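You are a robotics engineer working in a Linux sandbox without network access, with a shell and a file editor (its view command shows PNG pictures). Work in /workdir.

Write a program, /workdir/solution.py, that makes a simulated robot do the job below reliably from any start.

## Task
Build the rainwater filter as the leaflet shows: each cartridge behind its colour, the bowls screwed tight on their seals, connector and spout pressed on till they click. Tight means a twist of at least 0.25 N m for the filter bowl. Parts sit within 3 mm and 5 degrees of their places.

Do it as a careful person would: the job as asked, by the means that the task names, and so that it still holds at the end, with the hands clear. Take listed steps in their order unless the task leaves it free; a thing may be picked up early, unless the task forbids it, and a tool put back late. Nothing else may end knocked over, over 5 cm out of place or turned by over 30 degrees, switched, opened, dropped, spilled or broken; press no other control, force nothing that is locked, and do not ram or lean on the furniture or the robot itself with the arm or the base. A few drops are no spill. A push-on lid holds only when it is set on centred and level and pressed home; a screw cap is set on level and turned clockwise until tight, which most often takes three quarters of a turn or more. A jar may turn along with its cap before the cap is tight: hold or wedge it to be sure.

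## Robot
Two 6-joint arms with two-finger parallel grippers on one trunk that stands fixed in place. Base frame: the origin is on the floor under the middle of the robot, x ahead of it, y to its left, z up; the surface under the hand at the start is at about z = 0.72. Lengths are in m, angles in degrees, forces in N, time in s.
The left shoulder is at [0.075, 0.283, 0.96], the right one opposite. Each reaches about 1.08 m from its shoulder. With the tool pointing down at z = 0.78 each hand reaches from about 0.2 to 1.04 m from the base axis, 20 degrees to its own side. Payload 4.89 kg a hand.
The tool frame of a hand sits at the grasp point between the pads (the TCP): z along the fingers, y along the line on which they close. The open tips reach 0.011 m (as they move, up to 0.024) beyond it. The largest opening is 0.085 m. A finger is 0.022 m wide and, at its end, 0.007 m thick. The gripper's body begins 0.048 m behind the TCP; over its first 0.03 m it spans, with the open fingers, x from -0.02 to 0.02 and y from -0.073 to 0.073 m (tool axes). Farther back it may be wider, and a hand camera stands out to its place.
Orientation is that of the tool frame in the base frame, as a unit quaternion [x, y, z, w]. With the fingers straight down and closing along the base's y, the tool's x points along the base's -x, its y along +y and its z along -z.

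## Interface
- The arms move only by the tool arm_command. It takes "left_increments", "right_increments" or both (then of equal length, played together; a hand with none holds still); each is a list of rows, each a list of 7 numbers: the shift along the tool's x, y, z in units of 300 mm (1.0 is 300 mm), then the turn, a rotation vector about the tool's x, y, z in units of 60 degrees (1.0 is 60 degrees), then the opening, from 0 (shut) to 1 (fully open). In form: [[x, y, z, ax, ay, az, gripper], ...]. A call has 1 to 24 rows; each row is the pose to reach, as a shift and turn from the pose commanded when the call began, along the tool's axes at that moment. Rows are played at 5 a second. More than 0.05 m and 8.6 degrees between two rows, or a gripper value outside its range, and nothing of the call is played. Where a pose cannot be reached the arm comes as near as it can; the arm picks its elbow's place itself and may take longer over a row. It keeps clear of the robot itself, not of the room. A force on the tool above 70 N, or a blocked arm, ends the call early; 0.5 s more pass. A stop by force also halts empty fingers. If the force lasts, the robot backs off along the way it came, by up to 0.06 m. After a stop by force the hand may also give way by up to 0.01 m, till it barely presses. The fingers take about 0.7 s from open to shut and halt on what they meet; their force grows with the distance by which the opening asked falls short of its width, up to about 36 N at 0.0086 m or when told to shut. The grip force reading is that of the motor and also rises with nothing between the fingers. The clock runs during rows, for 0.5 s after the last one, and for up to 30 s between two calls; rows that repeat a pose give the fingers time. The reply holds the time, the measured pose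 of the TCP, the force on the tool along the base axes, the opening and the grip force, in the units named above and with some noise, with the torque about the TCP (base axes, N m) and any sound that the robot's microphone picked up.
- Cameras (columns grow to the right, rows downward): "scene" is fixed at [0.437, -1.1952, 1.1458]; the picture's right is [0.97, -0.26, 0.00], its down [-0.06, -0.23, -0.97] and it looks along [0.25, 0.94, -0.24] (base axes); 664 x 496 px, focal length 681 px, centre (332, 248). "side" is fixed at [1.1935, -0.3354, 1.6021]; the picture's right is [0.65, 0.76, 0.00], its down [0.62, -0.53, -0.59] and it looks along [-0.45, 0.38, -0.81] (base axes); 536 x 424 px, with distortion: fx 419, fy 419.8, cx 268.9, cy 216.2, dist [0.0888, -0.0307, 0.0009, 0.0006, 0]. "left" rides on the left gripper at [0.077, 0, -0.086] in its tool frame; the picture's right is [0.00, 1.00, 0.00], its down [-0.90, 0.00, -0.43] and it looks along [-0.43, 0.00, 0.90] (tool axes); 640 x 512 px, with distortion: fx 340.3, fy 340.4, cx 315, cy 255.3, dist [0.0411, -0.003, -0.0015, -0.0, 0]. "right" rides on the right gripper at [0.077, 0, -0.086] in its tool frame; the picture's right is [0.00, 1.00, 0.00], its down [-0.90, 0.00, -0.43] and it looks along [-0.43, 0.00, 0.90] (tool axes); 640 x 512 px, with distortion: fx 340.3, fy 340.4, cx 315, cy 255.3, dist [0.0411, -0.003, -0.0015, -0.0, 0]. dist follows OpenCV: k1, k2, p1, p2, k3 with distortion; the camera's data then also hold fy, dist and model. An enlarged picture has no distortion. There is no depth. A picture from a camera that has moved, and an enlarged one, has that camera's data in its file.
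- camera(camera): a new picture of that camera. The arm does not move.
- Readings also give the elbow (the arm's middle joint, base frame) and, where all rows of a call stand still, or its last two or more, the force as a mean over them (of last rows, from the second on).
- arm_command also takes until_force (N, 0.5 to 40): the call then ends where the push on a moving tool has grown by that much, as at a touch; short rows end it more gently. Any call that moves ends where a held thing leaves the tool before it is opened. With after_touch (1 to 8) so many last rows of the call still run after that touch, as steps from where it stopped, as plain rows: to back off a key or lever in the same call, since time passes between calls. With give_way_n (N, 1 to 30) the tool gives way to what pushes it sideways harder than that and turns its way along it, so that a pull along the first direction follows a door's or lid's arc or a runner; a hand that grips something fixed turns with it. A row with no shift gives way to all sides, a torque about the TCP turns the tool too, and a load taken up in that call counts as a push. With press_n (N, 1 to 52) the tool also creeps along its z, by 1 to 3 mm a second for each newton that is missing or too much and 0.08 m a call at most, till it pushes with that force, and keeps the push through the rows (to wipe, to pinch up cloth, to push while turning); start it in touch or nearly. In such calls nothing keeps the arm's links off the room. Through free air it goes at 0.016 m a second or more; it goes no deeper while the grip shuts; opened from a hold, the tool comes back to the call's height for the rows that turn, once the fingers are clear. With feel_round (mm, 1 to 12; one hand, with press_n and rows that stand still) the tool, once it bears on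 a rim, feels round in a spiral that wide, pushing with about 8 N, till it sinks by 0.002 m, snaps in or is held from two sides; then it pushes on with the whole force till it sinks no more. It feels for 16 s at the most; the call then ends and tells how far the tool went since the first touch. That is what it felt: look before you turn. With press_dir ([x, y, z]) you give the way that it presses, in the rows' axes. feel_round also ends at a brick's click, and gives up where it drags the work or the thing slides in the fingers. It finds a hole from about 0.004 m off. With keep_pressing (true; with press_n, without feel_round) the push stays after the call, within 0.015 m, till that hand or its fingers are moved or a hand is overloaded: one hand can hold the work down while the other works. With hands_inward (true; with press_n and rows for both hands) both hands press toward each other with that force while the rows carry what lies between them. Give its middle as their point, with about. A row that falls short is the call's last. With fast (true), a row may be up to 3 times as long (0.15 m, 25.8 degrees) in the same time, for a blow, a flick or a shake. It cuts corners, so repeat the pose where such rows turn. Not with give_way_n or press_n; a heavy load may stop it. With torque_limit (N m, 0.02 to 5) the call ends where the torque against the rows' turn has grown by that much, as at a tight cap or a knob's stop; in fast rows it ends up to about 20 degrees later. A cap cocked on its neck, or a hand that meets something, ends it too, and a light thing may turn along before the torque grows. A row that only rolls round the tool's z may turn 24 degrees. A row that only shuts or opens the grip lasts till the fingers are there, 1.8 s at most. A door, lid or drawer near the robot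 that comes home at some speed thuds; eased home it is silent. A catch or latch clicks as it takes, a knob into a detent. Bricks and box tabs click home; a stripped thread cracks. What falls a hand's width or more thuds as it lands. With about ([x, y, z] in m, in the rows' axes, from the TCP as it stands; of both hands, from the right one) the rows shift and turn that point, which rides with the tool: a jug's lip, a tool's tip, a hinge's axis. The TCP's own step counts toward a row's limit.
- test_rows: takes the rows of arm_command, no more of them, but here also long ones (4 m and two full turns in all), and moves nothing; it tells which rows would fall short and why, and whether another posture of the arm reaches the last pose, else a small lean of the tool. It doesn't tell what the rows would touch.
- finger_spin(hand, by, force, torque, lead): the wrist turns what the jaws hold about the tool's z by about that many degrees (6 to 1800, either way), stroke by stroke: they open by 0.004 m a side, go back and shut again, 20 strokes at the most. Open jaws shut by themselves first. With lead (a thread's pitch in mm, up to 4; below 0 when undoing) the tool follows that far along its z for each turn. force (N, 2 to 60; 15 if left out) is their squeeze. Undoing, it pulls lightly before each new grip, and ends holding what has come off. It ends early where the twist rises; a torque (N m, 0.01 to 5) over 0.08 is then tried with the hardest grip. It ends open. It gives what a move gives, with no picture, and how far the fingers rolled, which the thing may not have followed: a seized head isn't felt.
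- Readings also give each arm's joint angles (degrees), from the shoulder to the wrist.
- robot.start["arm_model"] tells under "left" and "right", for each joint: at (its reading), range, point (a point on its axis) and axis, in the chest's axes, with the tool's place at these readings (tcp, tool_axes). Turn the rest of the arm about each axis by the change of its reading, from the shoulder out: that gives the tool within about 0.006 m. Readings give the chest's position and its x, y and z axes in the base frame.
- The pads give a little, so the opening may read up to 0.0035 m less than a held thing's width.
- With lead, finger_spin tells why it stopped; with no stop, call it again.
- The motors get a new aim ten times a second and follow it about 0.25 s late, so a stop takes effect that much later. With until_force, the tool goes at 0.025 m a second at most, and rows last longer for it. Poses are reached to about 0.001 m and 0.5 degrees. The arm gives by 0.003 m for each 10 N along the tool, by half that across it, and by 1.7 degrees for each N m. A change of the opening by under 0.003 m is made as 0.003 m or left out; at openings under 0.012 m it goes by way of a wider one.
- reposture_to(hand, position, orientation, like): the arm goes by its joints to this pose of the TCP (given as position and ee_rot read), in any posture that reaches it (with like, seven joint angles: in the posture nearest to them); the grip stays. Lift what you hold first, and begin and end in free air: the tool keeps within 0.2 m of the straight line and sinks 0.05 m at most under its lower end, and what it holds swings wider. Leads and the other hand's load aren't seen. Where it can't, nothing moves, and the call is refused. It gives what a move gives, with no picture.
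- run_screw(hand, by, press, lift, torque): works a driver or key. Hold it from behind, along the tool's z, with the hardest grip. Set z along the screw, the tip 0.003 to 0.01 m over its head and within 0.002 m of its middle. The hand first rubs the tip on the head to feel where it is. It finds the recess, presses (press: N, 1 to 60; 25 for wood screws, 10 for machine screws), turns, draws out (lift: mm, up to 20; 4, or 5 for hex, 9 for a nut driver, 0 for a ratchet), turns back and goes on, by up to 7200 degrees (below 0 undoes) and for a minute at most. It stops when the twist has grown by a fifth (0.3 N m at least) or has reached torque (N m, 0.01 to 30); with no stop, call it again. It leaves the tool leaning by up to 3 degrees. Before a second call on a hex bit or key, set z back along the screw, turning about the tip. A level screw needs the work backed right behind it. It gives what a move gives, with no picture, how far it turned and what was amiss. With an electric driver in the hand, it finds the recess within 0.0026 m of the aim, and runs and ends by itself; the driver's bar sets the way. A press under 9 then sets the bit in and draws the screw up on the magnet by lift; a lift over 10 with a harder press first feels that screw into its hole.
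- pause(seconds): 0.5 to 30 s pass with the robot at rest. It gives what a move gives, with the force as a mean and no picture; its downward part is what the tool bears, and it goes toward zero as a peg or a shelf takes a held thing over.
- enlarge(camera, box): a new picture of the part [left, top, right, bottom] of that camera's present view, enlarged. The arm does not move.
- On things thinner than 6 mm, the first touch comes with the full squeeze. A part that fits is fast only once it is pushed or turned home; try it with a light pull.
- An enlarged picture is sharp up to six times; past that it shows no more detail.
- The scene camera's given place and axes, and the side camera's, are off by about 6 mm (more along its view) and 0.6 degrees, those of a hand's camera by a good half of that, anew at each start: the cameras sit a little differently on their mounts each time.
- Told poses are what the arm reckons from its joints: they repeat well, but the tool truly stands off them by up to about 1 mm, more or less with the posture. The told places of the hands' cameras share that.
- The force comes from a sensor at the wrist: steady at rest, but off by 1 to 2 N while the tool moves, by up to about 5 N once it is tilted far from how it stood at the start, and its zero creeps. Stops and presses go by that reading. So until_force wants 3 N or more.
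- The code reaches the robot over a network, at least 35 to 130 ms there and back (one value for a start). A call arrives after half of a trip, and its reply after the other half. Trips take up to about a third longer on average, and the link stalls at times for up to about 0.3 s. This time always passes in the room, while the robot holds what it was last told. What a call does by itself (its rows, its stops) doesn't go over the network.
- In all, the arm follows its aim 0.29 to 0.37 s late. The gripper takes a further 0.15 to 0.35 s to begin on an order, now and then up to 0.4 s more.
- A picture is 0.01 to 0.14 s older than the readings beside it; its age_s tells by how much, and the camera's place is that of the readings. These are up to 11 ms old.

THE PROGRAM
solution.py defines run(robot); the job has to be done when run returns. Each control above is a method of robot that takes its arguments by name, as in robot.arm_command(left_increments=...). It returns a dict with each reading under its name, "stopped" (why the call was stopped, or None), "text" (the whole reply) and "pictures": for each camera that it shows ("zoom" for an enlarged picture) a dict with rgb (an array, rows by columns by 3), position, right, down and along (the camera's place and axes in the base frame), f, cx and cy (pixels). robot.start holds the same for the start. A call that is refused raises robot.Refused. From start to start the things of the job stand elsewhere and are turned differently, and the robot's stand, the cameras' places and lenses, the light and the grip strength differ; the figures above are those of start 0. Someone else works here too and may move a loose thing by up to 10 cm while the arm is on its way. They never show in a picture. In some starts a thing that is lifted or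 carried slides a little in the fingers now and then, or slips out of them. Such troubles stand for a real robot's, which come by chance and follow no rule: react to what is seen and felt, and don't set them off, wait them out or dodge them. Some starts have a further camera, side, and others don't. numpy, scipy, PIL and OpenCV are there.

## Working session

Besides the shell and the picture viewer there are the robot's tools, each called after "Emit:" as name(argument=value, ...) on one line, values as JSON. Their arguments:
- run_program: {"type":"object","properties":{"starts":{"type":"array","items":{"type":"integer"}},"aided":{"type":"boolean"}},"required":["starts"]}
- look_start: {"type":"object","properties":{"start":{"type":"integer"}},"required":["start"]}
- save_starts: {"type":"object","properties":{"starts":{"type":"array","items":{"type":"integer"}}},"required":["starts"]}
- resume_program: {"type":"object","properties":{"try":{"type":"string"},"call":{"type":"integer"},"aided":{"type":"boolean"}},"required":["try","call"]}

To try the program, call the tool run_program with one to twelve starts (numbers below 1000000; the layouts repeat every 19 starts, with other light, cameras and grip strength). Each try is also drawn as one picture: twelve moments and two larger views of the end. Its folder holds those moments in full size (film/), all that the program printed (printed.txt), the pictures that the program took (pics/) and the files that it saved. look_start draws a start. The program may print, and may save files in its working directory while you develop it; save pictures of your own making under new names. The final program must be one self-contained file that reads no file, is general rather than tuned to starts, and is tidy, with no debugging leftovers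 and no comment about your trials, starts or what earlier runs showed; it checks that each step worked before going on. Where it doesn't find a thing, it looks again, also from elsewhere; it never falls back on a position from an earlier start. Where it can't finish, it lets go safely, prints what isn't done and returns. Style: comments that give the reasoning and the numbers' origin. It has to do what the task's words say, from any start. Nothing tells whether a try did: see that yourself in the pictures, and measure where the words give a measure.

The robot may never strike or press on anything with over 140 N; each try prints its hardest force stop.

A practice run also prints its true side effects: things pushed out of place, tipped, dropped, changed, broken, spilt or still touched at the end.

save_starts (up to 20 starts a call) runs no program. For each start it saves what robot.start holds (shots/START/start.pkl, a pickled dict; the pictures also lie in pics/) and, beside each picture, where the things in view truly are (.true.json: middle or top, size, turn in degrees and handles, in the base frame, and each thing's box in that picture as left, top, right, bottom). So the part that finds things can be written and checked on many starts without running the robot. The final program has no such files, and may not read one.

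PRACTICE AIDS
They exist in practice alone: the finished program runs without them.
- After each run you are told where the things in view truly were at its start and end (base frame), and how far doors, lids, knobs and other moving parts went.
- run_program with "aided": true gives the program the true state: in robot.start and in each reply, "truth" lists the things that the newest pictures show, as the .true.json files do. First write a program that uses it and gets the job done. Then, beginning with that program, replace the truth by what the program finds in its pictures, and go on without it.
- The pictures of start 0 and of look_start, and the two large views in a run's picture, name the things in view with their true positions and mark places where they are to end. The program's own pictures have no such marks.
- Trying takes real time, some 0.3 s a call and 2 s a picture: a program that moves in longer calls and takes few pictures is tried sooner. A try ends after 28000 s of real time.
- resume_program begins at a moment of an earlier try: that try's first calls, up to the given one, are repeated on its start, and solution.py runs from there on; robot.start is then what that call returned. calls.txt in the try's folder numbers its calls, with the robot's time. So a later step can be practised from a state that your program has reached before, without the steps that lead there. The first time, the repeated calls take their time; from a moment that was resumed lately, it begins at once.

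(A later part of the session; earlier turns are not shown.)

```bash
cd /workdir; ls; wc -l src/*.py; cat src/a_head.py src/b_arm.py
```

```text
cal.pkl
cuts.pkl
last.sh
m1.py
m2.py
mont.py
o1.txt
o2.txt
pics
runs
shots
solution.py
spouts.pkl
src
start0
summ.py
summ.txt
summ2.py
t1.py
t10.py
t11.py
t12.py
t13.py
t14.py
t15.py
t16.py
t17.py
t17b.py
t18.py
t19.py
t2.py
t20.py
t3.py
t4.py
t5.py
t6.py
t7.py
t8.py
t9.py
t_cal.py
tint.pkl
v
   113 src/a_head.py
    67 src/b_arm.py
    68 src/c_models.py
   151 src/c_shapes.py
   142 src/collect.py
   137 src/d_view.py
    11 src/data.py
    46 src/dev.py
   121 src/e_see.py
    63 src/exp_lib.py
    82 src/f_search.py
   106 src/g_hand.py
   147 src/h_plan.py
   256 src/i_bench.py
   418 src/j_job.py
    31 src/tools.py
  1959 total
"""Builds the rainwater filter in the leaflet's order: seals, cartridges, bowls, hose connector, spout.

Lengths are in m, angles in degrees, forces in N. A pose is a 4 x 4 matrix in the robot's base frame.
A part's own frame has its origin in the middle of its underside and z along its axis; the spout's
arch points along its x, and so does the filter base from its inlet to its outlet.
"""
import functools
import itertools
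from collections import namedtuple

import cv2
import numpy as np
from scipy.optimize import least_squares
from scipy.spatial import ConvexHull
from scipy.spatial.transform import Rotation

MM = 0.001
EX, EY, EZ = np.eye(3)
HANDS = ("left", "right")
TABLE = 0.72  # the height of the table top, from the task


class Trouble(Exception):
    """A step went wrong in a way that looking again and a new attempt may mend."""


# ---------------------------------------------------------------------------------------------
# Poses
# ---------------------------------------------------------------------------------------------

def pose(position=(0, 0, 0), rotation=np.eye(3)):
    """One pose, or a stack of them if position or rotation is a stack."""
    position, rotation = np.asarray(position, float), np.asarray(rotation, float)
    T = np.zeros(np.broadcast_shapes(position.shape[:-1], rotation.shape[:-2]) + (4, 4))
    T[..., :3, :3], T[..., :3, 3], T[..., 3, 3] = rotation, position, 1
    return T


def spin(axis, degrees):
    vectors = np.asarray(degrees, float)[..., None] * axis
    matrices = Rotation.from_rotvec(vectors.reshape(-1, 3), degrees=True).as_matrix()
    return matrices.reshape(vectors.shape + (3,))


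def turn(axis, degrees):
    return pose(rotation=spin(axis, degrees))


def nudge(six):
    """The pose for a shift (m) and a rotation vector (rad)."""
    return pose(six[:3], cv2.Rodrigues(np.array(six[3:], float))[0])


def inverse(T):
    back = np.swapaxes(T[..., :3, :3], -1, -2)
    return pose(-(back @ T[..., :3, 3:])[..., 0], back)


def carry(T, points):
    return points @ np.swapaxes(T[..., :3, :3], -1, -2) + T[..., None, :3, 3]


def shifted(T, vector):
    return pose(T[..., :3, 3] + vector, T[..., :3, :3])


def backed(T, distance):
    """A tool pose drawn back along its fingers."""
    return T @ pose([0, 0, -distance])


def unit(v):
    return v / np.maximum(np.linalg.norm(v, axis=-1, keepdims=True), 1e-12)


def heading(v):
    return np.degrees(np.arctan2(v[..., 1], v[..., 0]))


def wrap(degrees):
    return (degrees + 180) % 360 - 180


def tilt_of(T):
    return np.degrees(np.arccos(np.clip(T[..., 2, 2], -1, 1)))


def gap(A, B):
    """Distance and angle between two poses."""
    cosine = (np.einsum("...ij,...ij", A[..., :3, :3], B[..., :3, :3]) - 1) / 2
    return np.linalg.norm(A[..., :3, 3] - B[..., :3, 3], axis=-1), np.degrees(np.arccos(np.clip(cosine, -1, 1)))


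def blend(A, B, shares):
    """Poses on the straight way from A to B."""
    step = inverse(A) @ B
    vector = Rotation.from_matrix(step[:3, :3]).as_rotvec()
    shares = np.asarray(shares, float)[:, None]
    return A @ pose(shares * step[:3, 3], Rotation.from_rotvec(shares * vector).as_matrix())


def pointing(azimuth, lean):
    """Tool axes with the fingers leaning from straight down toward the azimuth, the camera trailing."""
    return spin(EZ, azimuth) @ spin(EY, -np.asarray(lean, float)) @ np.diag([-1.0, 1.0, -1.0])


def circle(count):
    angles = (np.arange(count) + 0.5) * 2 * np.pi / count
    return np.stack([np.cos(angles), np.sin(angles), np.zeros(count)], axis=1)


def grid(*axes):
    return np.array(list(itertools.product(*axes)), float)


# ---------------------------------------------------------------------------------------------
# An arm's reach
# ---------------------------------------------------------------------------------------------

class Linkage:
    """Closed-form kinematics of one arm, elbow up, with its measures taken from robot.start["arm_model"].

    Its six angles are: the heading of the arm's plane, the upper arm from the vertical, the elbow's
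    bend, the pitch of the last but one axis, the tool's lean out of the plane, and the tool's roll.
    """

    # The joints' ranges less a margin. A straight elbow cannot yield, and with the tool square to the
    # arm's plane the wrist spins wildly, so both are kept well away.
    LOW = np.array([-160, -60, 14, -60, -66, -171])
    HIGH = np.array([160, 105, 150, 110, 66, 171])

    def __init__(self, model, chest):
        points = np.array(model["point"]) + chest
        across = np.array(model["axis"][1])
        in_plane = lambda v: np.linalg.norm(v - (v @ across) * across)
        self.foot = points[0]
        self.upper, self.fore = in_plane(points[3] - points[1]), in_plane(points[4] - points[3])
        self.offset = (points[5] - self.foot) @ across
        tcp, tool_z, fifth = np.array(model["tcp"]) + chest, np.array(model["tool_axes"][2]), unit(np.array(model["axis"][5]))
        self.wrist, self.tool = abs((tcp - points[5]) @ fifth), (tcp - points[5]) @ tool_z

    @staticmethod
    def _plane(angle):
        zero = np.zeros_like(angle)
        return np.stack([np.cos(angle), np.sin(angle), zero], -1), np.stack([-np.sin(angle), np.cos(angle), zero], -1)

    def angles(self, T):
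        """Angles for tool poses; out of reach the elbow's bend comes out as 0."""
        x, z = T[..., :3, 0], T[..., :3, 2]
        centre = T[..., :3, 3] - self.tool * z - self.foot
        distance = np.hypot(centre[..., 0], centre[..., 1])
        plane = np.radians(heading(centre)) - np.arcsin(np.clip(self.offset / distance, -1, 1))
        out, across = self._plane(plane)
        fifth = unit(np.cross(z, across))
        joint = centre - self.wrist * fifth
        ahead, up = (joint * out).sum(-1), joint[..., 2]
        cosine = (ahead ** 2 + up ** 2 - self.upper ** 2 - self.fore ** 2) / (2 * self.upper * self.fore)
        bend = np.arccos(np.clip(cosine, -1, 1))
        shoulder = np.arctan2(ahead, up) - np.arctan2(self.fore * np.sin(bend), self.upper + self.fore * np.cos(bend))
        pitch = np.arctan2(fifth[..., 2], (fifth * out).sum(-1))
        lean = np.arcsin(np.clip((z * across).sum(-1), -1, 1))
        roll = np.arctan2((np.cross(-fifth, x) * z).sum(-1), (-fifth * x).sum(-1))
        return np.degrees(np.stack([plane, shoulder, bend, pitch, lean, roll], -1))

    def joints(self, q):
        """Shoulder, elbow, the wrist's three joints and the tool pose for angles."""
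        plane, shoulder, bend, pitch = (np.radians(q[..., i])[..., None] for i in range(4))
        out, across = self._plane(plane[..., 0])
        elbow = self.foot + self.upper * (np.sin(shoulder) * out + np.cos(shoulder) * EZ)
        first = elbow + self.fore * (np.sin(shoulder + bend) * out + np.cos(shoulder + bend) * EZ)
        second = first + self.offset * across
        centre = second + self.wrist * (np.cos(pitch) * out + np.sin(pitch) * EZ)
        axes = spin(EZ, q[..., 0]) @ spin(EY, -q[..., 3]) @ spin(EX, q[..., 4]) @ pointing(0, 0) @ spin(EZ, q[..., 5])
        places = np.stack([np.broadcast_to(self.foot, elbow.shape), elbow, first, second, centre], -2)
        return places, pose(centre + self.tool * axes[..., 2], axes)

    def slack(self, T):
        """Degrees left to the nearest limit; negative for a pose out of reach."""
        q = self.angles(T)
        return np.minimum(q - self.LOW, self.HIGH - q).min(-1)
```

```bash
cd /workdir; cat src/c_shapes.py src/c_models.py
```

```text
# ---------------------------------------------------------------------------------------------
# Solids: everything is made of boxes and cylinders, for seeing and for keeping clear alike
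# ---------------------------------------------------------------------------------------------

class Shape:
    """Boxes and cylinders, each with a frame, half sizes, a form and a paint."""

    BOX, DRUM, TUBE = range(3)  # a TUBE is a piece of a thin wire, seen as one streak rather than by its edges

    def __init__(self, frames, halves, forms, paints):
        self.frames, self.halves, self.forms, self.paints = frames, halves, forms, paints

    def __len__(self):
        return len(self.forms)

    def __getitem__(self, rows):
        return Shape(self.frames[rows], self.halves[rows], self.forms[rows], self.paints[rows])

    def at(self, T):
        return Shape(T @ self.frames, self.halves, self.forms, self.paints)

    def near(self, points, reach):
        """The solids that may come within reach of one of these few points."""
        return self[self.distances(np.atleast_2d(points)).min(1) < reach]

    def _local(self, points):
        """Points (m, 3) in each solid's frame: (solids, m, 3)."""
        return (points - self.frames[:, None, :3, 3]) @ self.frames[:, :3, :3]

    def distances(self, points):
        """Signed distance of points (m, 3) from each solid: (solids, m)."""
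        x, y, z = np.moveaxis(np.abs(self._local(points)), -1, 0)
        boxes = (self.forms == self.BOX)[:, None]
        hx, hy, hz = self.halves.T[..., None]
        a, b, c = np.where(boxes, x, np.hypot(x, y)) - hx, np.where(boxes, y - hy, -1), z - hz
        outside = np.sqrt(np.maximum(a, 0) ** 2 + np.maximum(b, 0) ** 2 + np.maximum(c, 0) ** 2)
        return outside + np.minimum(np.maximum(np.maximum(a, b), c), 0)

    def cast(self, eye, rays):
        """For unit rays (m, 3): how far each goes (inf for a miss), the solid that it hits and the normal there."""
        o = self._local(eye[None])
        d = rays @ self.frames[:, :3, :3] + 1e-9
        h = self.halves[:, None]
        enter, leave = (-np.sign(d) * h - o) / d, (np.sign(d) * h - o) / d
        a = d[..., 0] ** 2 + d[..., 1] ** 2
        b = d[..., 0] * o[..., 0] + d[..., 1] * o[..., 1]
        square = b * b - a * (o[..., 0] ** 2 + o[..., 1] ** 2 - h[..., 0] ** 2)
        root = np.sqrt(np.maximum(square, 0))
        curved = self.forms != self.BOX
        enter[curved, :, :2] = np.where(square > 0, (-b - root) / a, np.inf)[curved, :, None]
        leave[curved, :, :2] = ((-b + root) / a)[curved, :, None]
        near = enter.max(-1)
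        near[(near > leave.min(-1)) | (near < 0)] = np.inf
        solid, each = near.argmin(0), np.arange(len(rays))
        depth, face, d = near[solid, each], enter[solid, each].argmax(-1), d[solid, each]
        wall = (o[solid, 0] + np.minimum(depth, 9)[:, None] * d) * [1, 1, 0]
        normal = np.where((curved[solid] & (face < 2))[:, None], unit(wall), -np.sign(d) * np.eye(3)[face])
        return depth, solid, (self.frames[solid, :3, :3] @ normal[..., None])[..., 0]

    def skin(self, spacing):
        """Points all over the surface, and the solid that each lies on."""
        points = []
        for frame, half, form in zip(self.frames, self.halves, self.forms):
            steps = [np.linspace(-h, h, int(np.ceil(2 * h / spacing)) + 1) for h in half]
            if form == self.BOX:
                local = grid(*steps)
                local = local[(np.abs(local) >= half - 1e-9).any(1)]
            else:
                rim = circle(max(6, int(np.ceil(2 * np.pi * half[0] / spacing)))) * half[0]
                ends = grid(steps[0], steps[1], [-half[2], half[2]])
                local = np.concatenate([rim + z * EZ for z in steps[2]] + [ends[np.hypot(*ends.T[:2]) < half[0]]])
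            points.append(carry(frame, local))
        solids = np.repeat(np.arange(len(self)), [len(p) for p in points])
        points = np.concatenate(points)
        bare = self.distances(points).min(0) > -0.5 * MM
        return points[bare], solids[bare]

    def outline(self, eye, spacing):
        """Points on the edges that may show from the eye, their directions, and the radius of a tube there."""
        rows = []
        for frame, (hx, hy, hz), form in zip(self.frames, self.halves, self.forms):
            half, lines = np.array([hx, hy, hz]), []
            if form == self.BOX:
                for i, (a, b) in itertools.product(range(3), grid([-1, 1], [-1, 1])):
                    lines.append((np.roll([0, a, b], i) * half, np.eye(3)[i], half[i]))
            elif form == self.TUBE:
                lines.append((np.zeros(3), EZ, max(hz, spacing / 2)))
            else:
                toward = carry(inverse(frame), eye[None])[0]
                spread = np.degrees(np.arccos(min(1, hx / (np.hypot(*toward[:2]) + 1e-9))))
                lines += [(spin(EZ, heading(toward) + s * spread)[:, 0] * hx, EZ, hz) for s in (-1, 1)]
            points, tangents = [], []
            for middle, direction, reach in lines:
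                count = int(round(2 * reach / spacing))
                points.append(middle + ((np.arange(count) + 0.5) * 2 / max(count, 1) - 1)[:, None] * reach * direction)
                tangents.append(np.tile(direction, (count, 1)))
            if form == self.DRUM:
                rim = circle(max(8, int(2 * np.pi * hx / spacing)))
                ends = (-hz, hz) if hz > 0.3 * MM else (0,)
                points += [rim * hx + z * EZ for z in ends]
                tangents += [np.cross(EZ, rim)] * len(ends)
            points = carry(frame, np.concatenate(points))
            radius = np.full(len(points), hx * (form == self.TUBE))
            rows.append(np.c_[points, np.concatenate(tangents) @ frame[:3, :3].T, radius])
        rows = np.concatenate(rows)
        return rows[:, :3], rows[:, 3:6], rows[:, 6]


def join(*shapes):
    return Shape(*(np.concatenate([getattr(s, field) for s in shapes]) for field in ("frames", "halves", "forms", "paints")))


def solid(frame, half, form, paint):
    return Shape(frame[None], np.array([half], float), np.array([form]), np.array([list(PAINTS).index(paint)]))


def between(a, b):
    """The frame midway between two points (mm), with z toward the second and x level or along x, and half their distance."""
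    a, b = np.array(a) * MM, np.array(b) * MM
    z = unit(b - a)
    x = EX if abs(z[0]) < 1e-6 else unit(np.cross(z, EZ if abs(z[2]) < 0.99 else EY))
    return pose((a + b) / 2, np.stack([x, np.cross(z, x), z], 1)), np.linalg.norm(b - a) / 2


# The makers below take millimetres, as the parts were measured.

def box(xs, ys, zs, paint):
    ranges = np.array([xs, ys, zs]) * MM
    return solid(pose(ranges.mean(1)), np.abs(ranges[:, 1] - ranges[:, 0]) / 2, Shape.BOX, paint)


def bar(a, b, width, thickness, paint):
    frame, reach = between(a, b)
    return solid(frame, [width * MM / 2, thickness * MM / 2, reach], Shape.BOX, paint)


def rod(a, b, diameter, paint, form=Shape.DRUM):
    frame, reach = between(a, b)
    return solid(frame, [diameter * MM / 2] * 2 + [reach], form, paint)


def drum(diameter, low, high, paint, x=0):
    return rod([x, 0, low], [x, 0, high], diameter, paint)


def tube(points, diameter, paint):
    """Each piece runs a little past its ends, so that the bends close."""
    return join(*(rod(a - 0.08 * diameter * unit(b - a), b + 0.08 * diameter * unit(b - a), diameter, paint, Shape.TUBE)
                  for a, b in zip(points[:-1], points[1:])))


# Colours as natural logarithms of their ratio to the table's wood, which cancels light and colour cast:
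# brightness facing up, brightness facing sideways, red over green, blue over green, spread of these two.
PAINTS = dict(
    wood=(0, -0.5, 0, 0, 0.03), pale=(0.29, -0.5, -0.06, 0.01, 0.025), board=(0.1, -0.6, -0.045, -0.04, 0.025),
    paper=(0.3, 0.3, -0.13, 0.13, 0.04),
    white=(0.55, -0.05, -0.13, 0.13, 0.05), steel=(0.75, 0.1, -0.14, 0.16, 0.05), chrome=(0.5, -0.25, -0.12, 0.15, 0.06),
    grey=(-0.3, -0.8, -0.15, 0.2, 0.07), slate=(-0.36, -1.0, -0.23, 0.24, 0.06), black=(-1.15, -1.9, -0.16, 0.22, 0.15),
    hole=(-2.3, -2.3, -0.16, 0.2, 0.2), hand=(-1.9, -1.9, -0.1, 0.15, 0.15), clear=(0.07, -0.34, -0.28, 0.24, 0.08),
    blue=(-0.1, -1.15, -0.85, 0.73, 0.25), navy=(-0.7, -1.0, -0.8, 0.85, 0.3),
    red=(-0.45, -0.8, 0.85, -0.12, 0.3), orange=(-0.5, -0.9, 0.7, -0.95, 0.35))
NECKS = (-90, 0, 90)
PORT = 156


def cartridge_shape(paint):
    return join(drum(39.2, 0, 99.5, paint), drum(15, 99.5, 99.6, "hole"), drum(15, -0.1, 0, "hole"))


def spout_shape():
    bend = np.radians(np.linspace(0, 180, 9))
    arch = np.c_[27.6 * (1 - np.cos(bend)), 0 * bend, 100.2 + 27.6 * np.sin(bend)]
    return join(drum(22, 0, 30.5, "chrome"), drum(21.5, 30.5, 31, "grey"), drum(18.3, 31, 32, "chrome"),
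                tube(np.r_[[[0, 0, 32]], arch], 10, "chrome"))


def seal_shape():
    ring = circle(18) * 27.85 + [0, 0, 2.5]
    return tube(np.r_[ring, ring[:1]], 5, "red")


SHAPES = {
    "base": join(box([-179.2, 179.2], [-49.7, 49.7], [3, 28.8], "white"),
                 *(drum(48.9, 29, 45.8, "slate", x) for x in NECKS), *(drum(14, 50.5, 67.6, "white", x) for x in NECKS),
                 *(drum(14, 45.8, 50.5, "slate", x) for x in NECKS),
                 *(drum(21.8, 29, 35.5, "steel", x) for x in (-PORT, PORT)), drum(12.4, 35.5, 53, "steel", -PORT), drum(8.8, 35.5, 52.7, "steel", PORT)),
    "leaflet": join(bar([0, 0, 0], [0, 97, 265], 420, 2, "paper"), box([-210, 210], [0, 193], [0, 2], "paper")),
    "rest": join(box([-125, 125], [-35, 35], [0, 5], "board"), *(box([-125, 125], [11 * s, 17 * s], [5, 13], "pale") for s in (-1, 1))),
    "stand": join(drum(72, 0, 11.8, "board"), drum(72, 11.8, 12, "pale"), drum(9.5, 12, 29.5, "board")),
    "seal": seal_shape(),
    "white cartridge": cartridge_shape("white"),
    "blue cartridge": cartridge_shape("blue"),
    "black cartridge": cartridge_shape("black"),
    "bowl": join(drum(58.4, 0, 13, "navy"), drum(55.4, 13, 92, "clear"), drum(58.4, 92, 112.4, "navy"), drum(52.8, 112.4, 119, "clear")),
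    "connector": join(drum(29.8, 2.4, 21.5, "orange"), drum(25.2, 21.5, 39.4, "grey"), drum(12, 39.4, 56.3, "grey")),
    "spout": spout_shape(),
}


def tip_reach(width):
    """How far the fingertips stand beyond the TCP: they swing on links of 57 mm, from 11 mm when open to 24."""
    return (np.sqrt(57.15 ** 2 - (width / MM / 2 - 4.9) ** 2) - 32) * MM


def gripper_shape(width):
    half, tip = width / MM / 2, tip_reach(width) / MM
    outer = np.array([55 + 7 * half / 42.5, -63 - 24 * half / 42.5])
    parts = [box([-19, 19], [-20, 20], [-97, -48], "hand"), box([-30, 30], [-37, 37], [-97, -72], "hand"), drum(78, -150, -97, "hand"),
             box([-55, -37], [-18, 18], [-122, -80], "hand")]
    for s in (-1, 1):
        parts += [box([-11, 11], [s * half, s * (half + 7)], [tip - 38, tip], "hand"),
                  box([-8, 8], [s * (half + 7), s * (half + 14)], [tip - 38, tip - 6], "hand"),
                  bar([0, s * (half + 7), tip - 44], [0, s * (half + 30), tip - 51], 27, 13, "hand"),
                  bar([0, s * (half + 7.8), tip - 39], [0, s * 12.7, -77], 39, 12, "hand"),
                  bar([0, s * (half + 25.7), tip - 48], [0, s * outer[0], outer[1]], 27, 12, "hand"),
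                  bar([0, s * outer[0], outer[1]], [0, s * 30, -83], 27, 14, "hand")]
    return join(*parts)
```

```bash
cd /workdir; cat src/d_view.py src/e_see.py src/f_search.py
```

```text
# ---------------------------------------------------------------------------------------------
# Pictures
# ---------------------------------------------------------------------------------------------

def sample(image, uv):
    """Bilinear reading of an image at pixels uv (..., 2); cv2.remap takes under 32768 rows at once."""
    flat = uv.reshape(-1, 2).astype(np.float32)
    padded = np.zeros((-(-max(len(flat), 1) // 1024) * 1024, 2), np.float32)
    padded[:len(flat)] = flat
    values = cv2.remap(image, padded.reshape(-1, 1024, 2), None, cv2.INTER_LINEAR, borderMode=cv2.BORDER_REPLICATE)
    return values.reshape((-1,) + image.shape[2:])[:len(flat)].reshape(uv.shape[:-1] + image.shape[2:])


class View:
    """A picture with its camera (x to the right, y down, z along the line of sight) and the fingers that screen it."""

    def __init__(self, picture, screen=None):
        self.screen = screen
        self.rgb = np.asarray(picture["rgb"], np.float32)
        self.size = np.array(self.rgb.shape[1::-1])
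        axes = np.array([picture["right"], picture["down"], picture["along"]], float).T
        self.T = pose(picture["position"], Rotation.from_matrix(axes).as_matrix())
        self.focal = np.array([picture["f"], picture.get("fy", picture["f"])], float)
        self.centre = np.array([picture["cx"], picture["cy"]]) - 0.5  # told from the first pixel's corner
        self.dist = np.array(picture.get("dist", np.zeros(5)), float)

    @property
    def eye(self):
        return self.T[:3, 3]

    def project(self, points):
        """Pixels of points; those behind the camera or far outside its field land outside the picture."""
        local = (points - self.eye) @ self.T[:3, :3]
        x, y = np.moveaxis(np.clip(local[..., :2] / np.maximum(local[..., 2:], 1e-6), -1.6, 1.6), -1, 0)
        k1, k2, p1, p2, k3 = self.dist
        r2 = x * x + y * y
        radial = 1 + r2 * (k1 + r2 * (k2 + r2 * k3))
        bent = np.stack([x * radial + 2 * p1 * x * y + p2 * (r2 + 2 * x * x),
                         y * radial + 2 * p2 * x * y + p1 * (r2 + 2 * y * y)], -1)
        return bent * self.focal + self.centre

    def rays(self, uv):
        """Unit directions of pixels (n, 2) in the camera's axes."""
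        flat = cv2.undistortPoints(((uv - self.centre) / self.focal)[:, None], np.eye(3), self.dist)[:, 0]
        return unit(np.c_[flat, np.ones(len(flat))])

    def inside(self, uv, border=2):
        return ((uv >= border) & (uv <= self.size - 1 - border)).all(-1)

    def balance(self, tint):
        """Takes the colours relative to the table's wood, whose tint in this camera is about known."""
        colours = logs(cv2.resize(self.rgb, None, fx=0.25, fy=0.25, interpolation=cv2.INTER_AREA)).reshape(-1, 3)
        weights = np.exp(-((colours[:, 1:] - tint) ** 2).sum(1) / (2 * 0.03 ** 2)) * (colours[:, 0] > np.log(40)) + 1e-3
        share = weights.sum() / (weights.sum() + 200)
        tint = tint + share * (np.average(colours[:, 1:], 0, weights) - tint)
        wood = np.r_[np.average(colours[:, 0], 0, weights), tint]
        self.colours = logs(cv2.GaussianBlur(self.rgb, (0, 0), 0.7)) - np.float32(wood)
        self.tones = tones(logs(self.rgb) - np.float32(wood))


def logs(rgb):
    """Brightness, red over green and blue over green, as logarithms; the 6 keeps the grain of black in bounds."""
    r, g, b = np.moveaxis(np.log(rgb + 6), -1, 0)
    return np.stack([(r + g + b) / 3, r - g, b - g], -1)


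def tones(colours):
    """The same on a linear scale, on which a blurred edge stays in its place; hue counts more, as shade leaves it alone."""
    light, red, blue = np.moveaxis(colours, -1, 0)
    g = np.exp(light - (red + blue) / 3)
    r, b = g * np.exp(red), g * np.exp(blue)
    return np.stack([(r + g + b) / 3, 2 * (r - g), 2 * (b - g)], -1)


# ---------------------------------------------------------------------------------------------
# A hand camera sits up to 4 mm and 0.4 degrees off its told place: the table's grain tells how
# ---------------------------------------------------------------------------------------------

def grain_matches(views, centre):
    """For each pair of views, the points of the table at which they show the same piece of grain."""
    side = np.arange(-0.36, 0.36, MM)
    plane = np.stack([*np.meshgrid(side + centre[0], side + centre[1]), np.full((len(side),) * 2, TABLE)], -1)
    images, masks = [], []
    for view in views:
        uv = view.project(plane)
        grey = np.log(sample(view.rgb, uv).mean(-1) + 8)
        grain = cv2.GaussianBlur(grey, (0, 0), 1) - cv2.GaussianBlur(grey, (0, 0), 4)
        grain /= np.sqrt(cv2.GaussianBlur(grain ** 2, (0, 0), 10)) + 0.004
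        images.append(np.clip(128 + 45 * grain, 0, 255).astype(np.uint8))
        # The dark fingers, and the table where it is seen at a flat angle, are left out.
        usable = view.inside(uv) & (grey > np.log(45)) & (unit(view.eye - plane)[..., 2] > 0.6)
        masks.append(np.pad(cv2.erode(np.uint8(usable), np.ones((25, 25)))[28:-28, 28:-28], 28))
    for i, j in itertools.combinations(range(len(views)), 2):
        corners = cv2.goodFeaturesToTrack(images[i], 150, 0.02, 14, mask=masks[i] * masks[j], blockSize=15)
        pairs = []
        for x, y in [] if corners is None else corners[:, 0].astype(int):
            # A patch of 29 mm is sought within 14 mm, twice what the camera's error can make.
            scores = cv2.matchTemplate(images[j][y - 28:y + 29, x - 28:x + 29], images[i][y - 14:y + 15, x - 14:x + 15],
                                       cv2.TM_CCOEFF_NORMED)
            _, score, _, (u, v) = cv2.minMaxLoc(scores)
            if score > 0.75:
                pairs.append([[x, y], [x + u - 14, y + v - 14]])
        if pairs:
            first, second = np.float32(pairs).swapaxes(0, 1).copy()
            second = cv2.calcOpticalFlowPyrLK(images[i], images[j], first, second, winSize=(29, 29), maxLevel=0,
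                                              flags=cv2.OPTFLOW_USE_INITIAL_FLOW)[0]
            yield [(k, plane[0, 0] + np.c_[cells * MM, np.zeros(len(cells))]) for k, cells in ((i, first), (j, second))]


def calibrate(views, centre):
    """Puts the views' cameras right. Gives the correction of the mount, the wood's tint and the number of good matches."""
    told = [view.T for view in views]
    spread = np.array([0.004] * 3 + [0.007] * 3 + [0.002])  # of the mount's shift and turn, and of the table's height
    errors = np.zeros(7)

    def misses(errors):
        def hit(k, rays):
            camera = told[k] @ nudge(errors[:6])
            rays = rays @ camera[:3, :3].T
            return camera[:2, 3] + rays[:, :2] * (TABLE + errors[6] - camera[2, 3]) / rays[:, 2:]
        return np.concatenate([hit(*a) - hit(*b) for a, b in sightings])

    for _ in range(2):
        matches = list(grain_matches(views, centre))
        if not matches:
            return np.eye(4), np.zeros(2), 0
        sightings = [[(k, carry(inverse(views[k].T), points)) for k, points in pair] for pair in matches]
        for scale in (4 * MM, 2 * MM, MM, MM / 2, MM / 2):  # false matches lose their weight step by step
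            weights = 1 / (1 + (misses(errors) ** 2).sum(1, keepdims=True) / scale ** 2)
            errors = least_squares(lambda e: np.r_[(misses(e) * weights).ravel() / (2 * MM), e / spread], errors,
                                   x_scale=spread, method="lm").x
        for view, camera in zip(views, told):
            view.T = camera @ nudge(errors[:6])
    wood = np.concatenate([sample(cv2.blur(views[k].rgb, (9, 9)), views[k].project(points)) for (k, points), _ in matches])
    return nudge(errors[:6]), np.median(logs(wood), axis=0)[1:], (np.linalg.norm(misses(errors), axis=1) < MM).sum()


# ---------------------------------------------------------------------------------------------
# Measuring a thing: its model's edges are laid onto the edges in the pictures
# ---------------------------------------------------------------------------------------------

PALETTE = np.array(list(PAINTS.values()))
CHROME, HAND, HOLE = (list(PAINTS).index(paint) for paint in ("chrome", "hand", "hole"))
WINDOW = np.arange(-4.5, 5)  # the steps across an edge at which model and picture are compared


def in_sight(scene, eye, points, slack=0.01):
    """The solids that lie in the cone from the eye round these points."""
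    rays = unit(points - eye)
    middle = unit(rays.mean(0))
    toward = scene.frames[:, :3, 3] - eye
    distance = np.linalg.norm(toward, axis=1)
    size = np.arcsin(np.minimum(1, (np.linalg.norm(scene.halves, axis=1) + slack) / distance))
    return scene[np.arccos(np.clip(toward @ middle / distance, -1, 1)) < size + np.arccos(np.clip((rays @ middle).min(), -1, 1))]


def render(scene, eye, points):
    """Colour, distance and paint of what should be seen toward each point; behind all things lies the wood."""
    rays = unit(points - eye)
    depth, solid, normal = in_sight(scene, eye, points).cast(eye, rays)
    hit = np.isfinite(depth)
    paint = np.where(hit, in_sight(scene, eye, points).paints[solid], 0)
    up, side, red, blue, _ = PALETTE[paint].T
    lit = np.where(hit, np.clip(normal[:, 2], 0, 1), 1)
    # Chrome is bright where it mirrors the sky, and dull and wood-coloured where it mirrors the table.
    sky = (rays - 2 * (rays * normal).sum(1, keepdims=True) * normal)[:, 2]
    lit = np.where(paint == CHROME, np.interp(sky, [-1, 0.1, 0.45, 0.85], [-0.22, 0.13, 0.36, 1.07]), lit)
    hue = np.where(paint == CHROME, np.interp(sky, [-0.8, 0.5], [-0.3, 1]), 1)
    return np.stack([side + lit * (up - side), hue * red, hue * blue], -1), depth, paint


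class Edges:
    """Short cuts across a shape's visible edges in one view, each matched with the picture at many offsets."""

    def __init__(self, shape, others, view, tolerance):
        distance = np.linalg.norm(shape.frames[:, :3, 3].mean(0) - view.eye)
        spacing = max(3 * distance / view.focal[0], shape.halves.max(1).sum() / 80, 1.5 * MM)
        points, tangents, radii = shape.outline(view.eye, spacing)
        scene = join(shape, others, view.screen)
        distance = np.linalg.norm(points - view.eye, axis=1)
        seen = view.inside(view.project(points), 8) & (np.linalg.norm(np.cross(tangents, unit(points - view.eye)), axis=1) > 0.25)
        if seen.any():
            seen[seen] = render(scene, view.eye, points[seen])[1] > (distance - 4 * radii - 1.5 * MM)[seen]
        points, tangents, radii, distance = points[seen], tangents[seen], radii[seen], distance[seen]
        self.points, self.across = points, unit(np.cross(tangents, points - view.eye))
        self.steps = np.maximum(np.maximum(distance / view.focal[0], radii / 3), 0.25 * MM)
        reach = int(min(25, tolerance / np.median(self.steps) + 2)) if len(points) else 2
        self.offsets = np.arange(-reach, reach + 1)
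        self.scores, self.clear = np.zeros((0, len(self.offsets))), np.zeros(0)
        if len(points):
            self._compare(scene, view)

    def _cuts(self, steps):
        return self.points[:, None] + (self.steps[:, None] * steps)[..., None] * self.across[:, None]

    def _compare(self, scene, view):
        colours, _, paints = render(scene, view.eye, self._cuts(WINDOW).reshape(-1, 3))
        expected = tones(colours).reshape(-1, len(WINDOW), 3) @ np.eye(3)
        expected -= expected.mean(1, keepdims=True)
        contrast = np.sqrt((expected ** 2).sum((1, 2)) / len(WINDOW))
        keep = (contrast > 0.1) & (paints.reshape(-1, len(WINDOW)) != HAND).all(1)
        self.points, self.across, self.steps = self.points[keep], self.across[keep], self.steps[keep]
        expected, contrast = expected[keep], contrast[keep]
        seen = sample(view.tones, view.project(self._cuts(np.arange(WINDOW[0] + self.offsets[0], WINDOW[-1] + self.offsets[-1] + 1))))
        seen = np.lib.stride_tricks.sliding_window_view(seen, len(WINDOW), axis=1)
        seen = seen - seen.mean(-1, keepdims=True)
        # A correlation, damped where the picture has far less contrast than there should be: that is grain.
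        self.scores = (np.einsum("nwc,nocw->no", expected, seen) / len(WINDOW) / contrast[:, None]
                       / np.sqrt((seen ** 2).mean(-1).sum(-1) + (0.3 * contrast[:, None]) ** 2))
        self.clear = np.minimum(contrast / 0.3, 1)

    def best(self, guess, spread):
        """For each cut the offset (m) and the score of the best match near the guess."""
        off = (self.offsets * self.steps[:, None] - guess[:, None]) / (spread + 1.5 * self.steps[:, None])
        peak = np.pad((self.scores[:, 1:-1] >= self.scores[:, :-2]) & (self.scores[:, 1:-1] > self.scores[:, 2:]), [(0, 0), (1, 1)])
        rated = np.where(peak, np.maximum(self.scores, 0) * np.exp(-off ** 2 / 4), 0)
        each, index = np.arange(len(rated)), np.clip(rated.argmax(1), 1, len(self.offsets) - 2)
        before, at, after = (self.scores[each, index + k] for k in (-1, 0, 1))
        fraction = np.clip((after - before) / np.maximum(4 * at - 2 * before - 2 * after, 1e-6), -0.5, 0.5)
        return (self.offsets[index] + fraction) * self.steps, np.where(rated.max(1) > 0, at, 0)


def twists(frame, shifts, turns):
    """Ways in which a thing may be off: shifts (mm) along, and turns (degrees) about, a frame's axes."""
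    axes = frame[:3, :3].T
    spins = axes * np.radians(turns)[:, None]
    return np.r_[np.c_[axes * np.array(shifts)[:, None] * MM, 0 * axes], np.c_[np.cross(frame[:3, 3], spins), spins]]


def fit(shape, T, freedom, others, views, tolerance):
    """Refines a pose that is good to about the tolerance. Gives it with the match's quality (0 to 1) and weight."""
    total = np.zeros(len(freedom))
    for spread in [tolerance / 2 ** k for k in range(5) if tolerance / 2 ** k > 1.4 * MM] + [MM]:
        found = [e for e in (Edges(shape.at(T), others, view, spread) for view in views) if len(e.points)]
        if not found:
            return T, 0, 0
        points, across, steps, clear = (np.concatenate([getattr(e, name) for e in found]) for name in ("points", "across", "steps", "clear"))
        slopes = np.c_[across, np.cross(points, across)] @ freedom.T
        cuts = np.cumsum([len(e.points) for e in found])[:-1]
        change = np.zeros(len(freedom))
        for share in (1, 0.7, 0.5, 0.35, 0.25):
            guess = slopes @ change
            offsets, scores = np.concatenate([e.best(g, share * spread) for e, g in zip(found, np.split(guess, cuts))], axis=1)
            # Neighbouring cuts share their errors, so each counts as good to 2 steps + 0.5 mm only.
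            weights = clear * scores ** 3 / (2 * steps + 0.5 * MM) ** 2 / (1 + ((offsets - guess) / (share * spread + 0.7 * steps)) ** 2)
            change = np.linalg.solve((slopes.T * weights) @ slopes + np.eye(len(freedom)), (slopes.T * weights) @ offsets - total)
        total += change
        T = screwed(change @ freedom, T)
    agree = scores * np.exp(-((offsets - slopes @ change) / (steps + 0.7 * MM)) ** 2 / 2)
    return T, np.average(agree, weights=clear), clear.sum()


def screwed(twist, T):
    """The pose after a small motion, given as the speed of the base frame's origin and a rotation vector."""
    position = T[:3, 3] + twist[:3] + np.cross(twist[3:], T[:3, 3])
    return pose(position, cv2.Rodrigues(twist[3:])[0] @ T[:3, :3])


# ---------------------------------------------------------------------------------------------
# Finding a thing: where do all the pictures show its colours, and not round about?
# ---------------------------------------------------------------------------------------------

def likeness(colours, paints):
    """How well (0 to 1) each colour fits one of the paints rather than the wood, in any shade and at any camera's saturation."""
    fits = []
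    for up, side, red, blue, spread in PALETTE[[0, *np.unique(paints)]].astype(np.float32):
        shade = np.maximum(np.maximum(colours[..., 0] - up, side - colours[..., 0]) - 0.2, 0)
        scale = np.clip((colours[..., 1] * red + colours[..., 2] * blue) / (red ** 2 + blue ** 2 + 1e-6), 0.65, 1.25)
        miss = ((colours[..., 1] - scale * red) ** 2 + (colours[..., 2] - scale * blue) ** 2) / spread ** 2 + (shade / 0.2) ** 2
        fits.append(np.exp(-miss / 2))
    best = np.max(fits[1:], axis=0)
    return 1.2 * best / (best + fits[0] + 0.2)


def evidence(view, paints, known):
    """An image of the likeness to the paints, and of where that tells nothing: on the hand and on known things of like paint."""
    alike = likeness(PALETTE[:, [0, 2, 3]], paints) > 0.3
    masks = join(view.screen, known[alike[known.paints] | (known.forms == Shape.TUBE)])
    coarse = view.size // 8
    pixels = (grid(range(coarse[1]), range(coarse[0]))[:, ::-1] + 0.5) * view.size / coarse
    hidden = np.isfinite(masks.cast(view.eye, view.rays(pixels) @ view.T[:3, :3].T)[0]).reshape(coarse[::-1])
    free = (cv2.resize(np.float32(hidden), tuple(view.size)) < 0.05).astype(np.float32)
    return np.dstack([likeness(view.colours, paints) * free, free])


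def candidates(shape, stances, known, views, centre, radius):
    """The likeliest poses within the radius, best first. Each stance is a pose at the origin, with its possible headings."""
    images = [evidence(view, shape.paints[shape.paints != HOLE], known) for view in views]
    cell = np.clip(np.sort(shape.halves, axis=1)[:, 1].max() / 6, 2.5 * MM, 8 * MM)
    size = np.linalg.norm(shape.skin(0.02)[0], axis=1).max() + 6 * cell
    side, patch = (cell * np.arange(-int(r / cell), int(r / cell) + 1) for r in (radius + size, size))
    cells, near = (np.stack([*np.meshgrid(a, a), np.zeros((len(a), len(a)))], -1) for a in (side, patch))
    cells[..., :2] += centre[:2]
    found = []
    for stance, headings in stances:
        heights = shape.at(stance).skin(0.01)[0][:, 2]
        count = int(min(4, np.ptp(heights) / 0.025 + 1))
        layers = np.quantile(heights, (np.arange(count) + 0.5) / count)
        hulls, kernels = [], []
        for z in layers:
            total = np.zeros(cells.shape[:2] + (2,), np.float32)
            for view, image in zip(views, images):
                uv = view.project(cells + z * EZ)
                total += sample(image, uv) * view.inside(uv)[..., None]
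            hulls.append((total[..., 0] / (total[..., 1] + 0.3)) ** 2)  # squared, to favour what every view agrees on
            distance = shape.at(stance).distances(near.reshape(-1, 3) + z * EZ).min(0).reshape(near.shape[:2])
            kernels.append(np.float32(np.dstack([distance < cell / 3, (distance > 2 * cell) & (distance < 5 * cell)])))
        best, best_heading = np.full(cells.shape[:2], -1.0), np.zeros(cells.shape[:2])
        for angle in headings:
            matrix = cv2.getRotationMatrix2D((len(patch) // 2,) * 2, -float(angle), 1)
            turned = (cv2.warpAffine(kernel, matrix, kernel.shape[:2]) for kernel in kernels)
            score = np.mean([cv2.filter2D(hull, -1, k[..., 0] / (k[..., 0].sum() + 1e-3) - k[..., 1] / (k[..., 1].sum() + 1e-3))
                             for hull, k in zip(hulls, turned)], axis=0)
            best_heading[score > best] = angle
            best = np.maximum(best, score)
        best[np.linalg.norm(cells[..., :2] - centre[:2], axis=-1) > radius] = -1
        for row, column in np.argwhere((best == cv2.dilate(best, np.ones((9, 9)))) & (best > 0.02)):
            found.append((best[row, column], pose(cells[row, column]) @ turn(EZ, best_heading[row, column]) @ stance))
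    return sorted(found, key=lambda item: -item[0])


def showing(scene, view, points):
    """Which points are in the picture, with none of the scene or the fingers before them."""
    seen = view.inside(view.project(points), 6)
    if seen.any():
        depth = render(join(scene, view.screen), view.eye, points[seen])[1]
        seen[seen] = depth > np.linalg.norm(points[seen] - view.eye, axis=1) - 2 * MM
    return seen


def agreement(shape, others, views):
    """How well (0 to 1) the pictures show a shape's paints where it should be seen, and how many points tell so."""
    points = shape.skin(0.008)[0]
    points = points[::len(points) // 300 + 1]
    paints = shape.paints[shape.paints != HOLE]
    values = np.concatenate([likeness(sample(view.colours, view.project(points)), paints)[showing(join(shape, others), view, points)]
                             for view in views])
    return values.sum() / max(len(values), 1), len(values)
```

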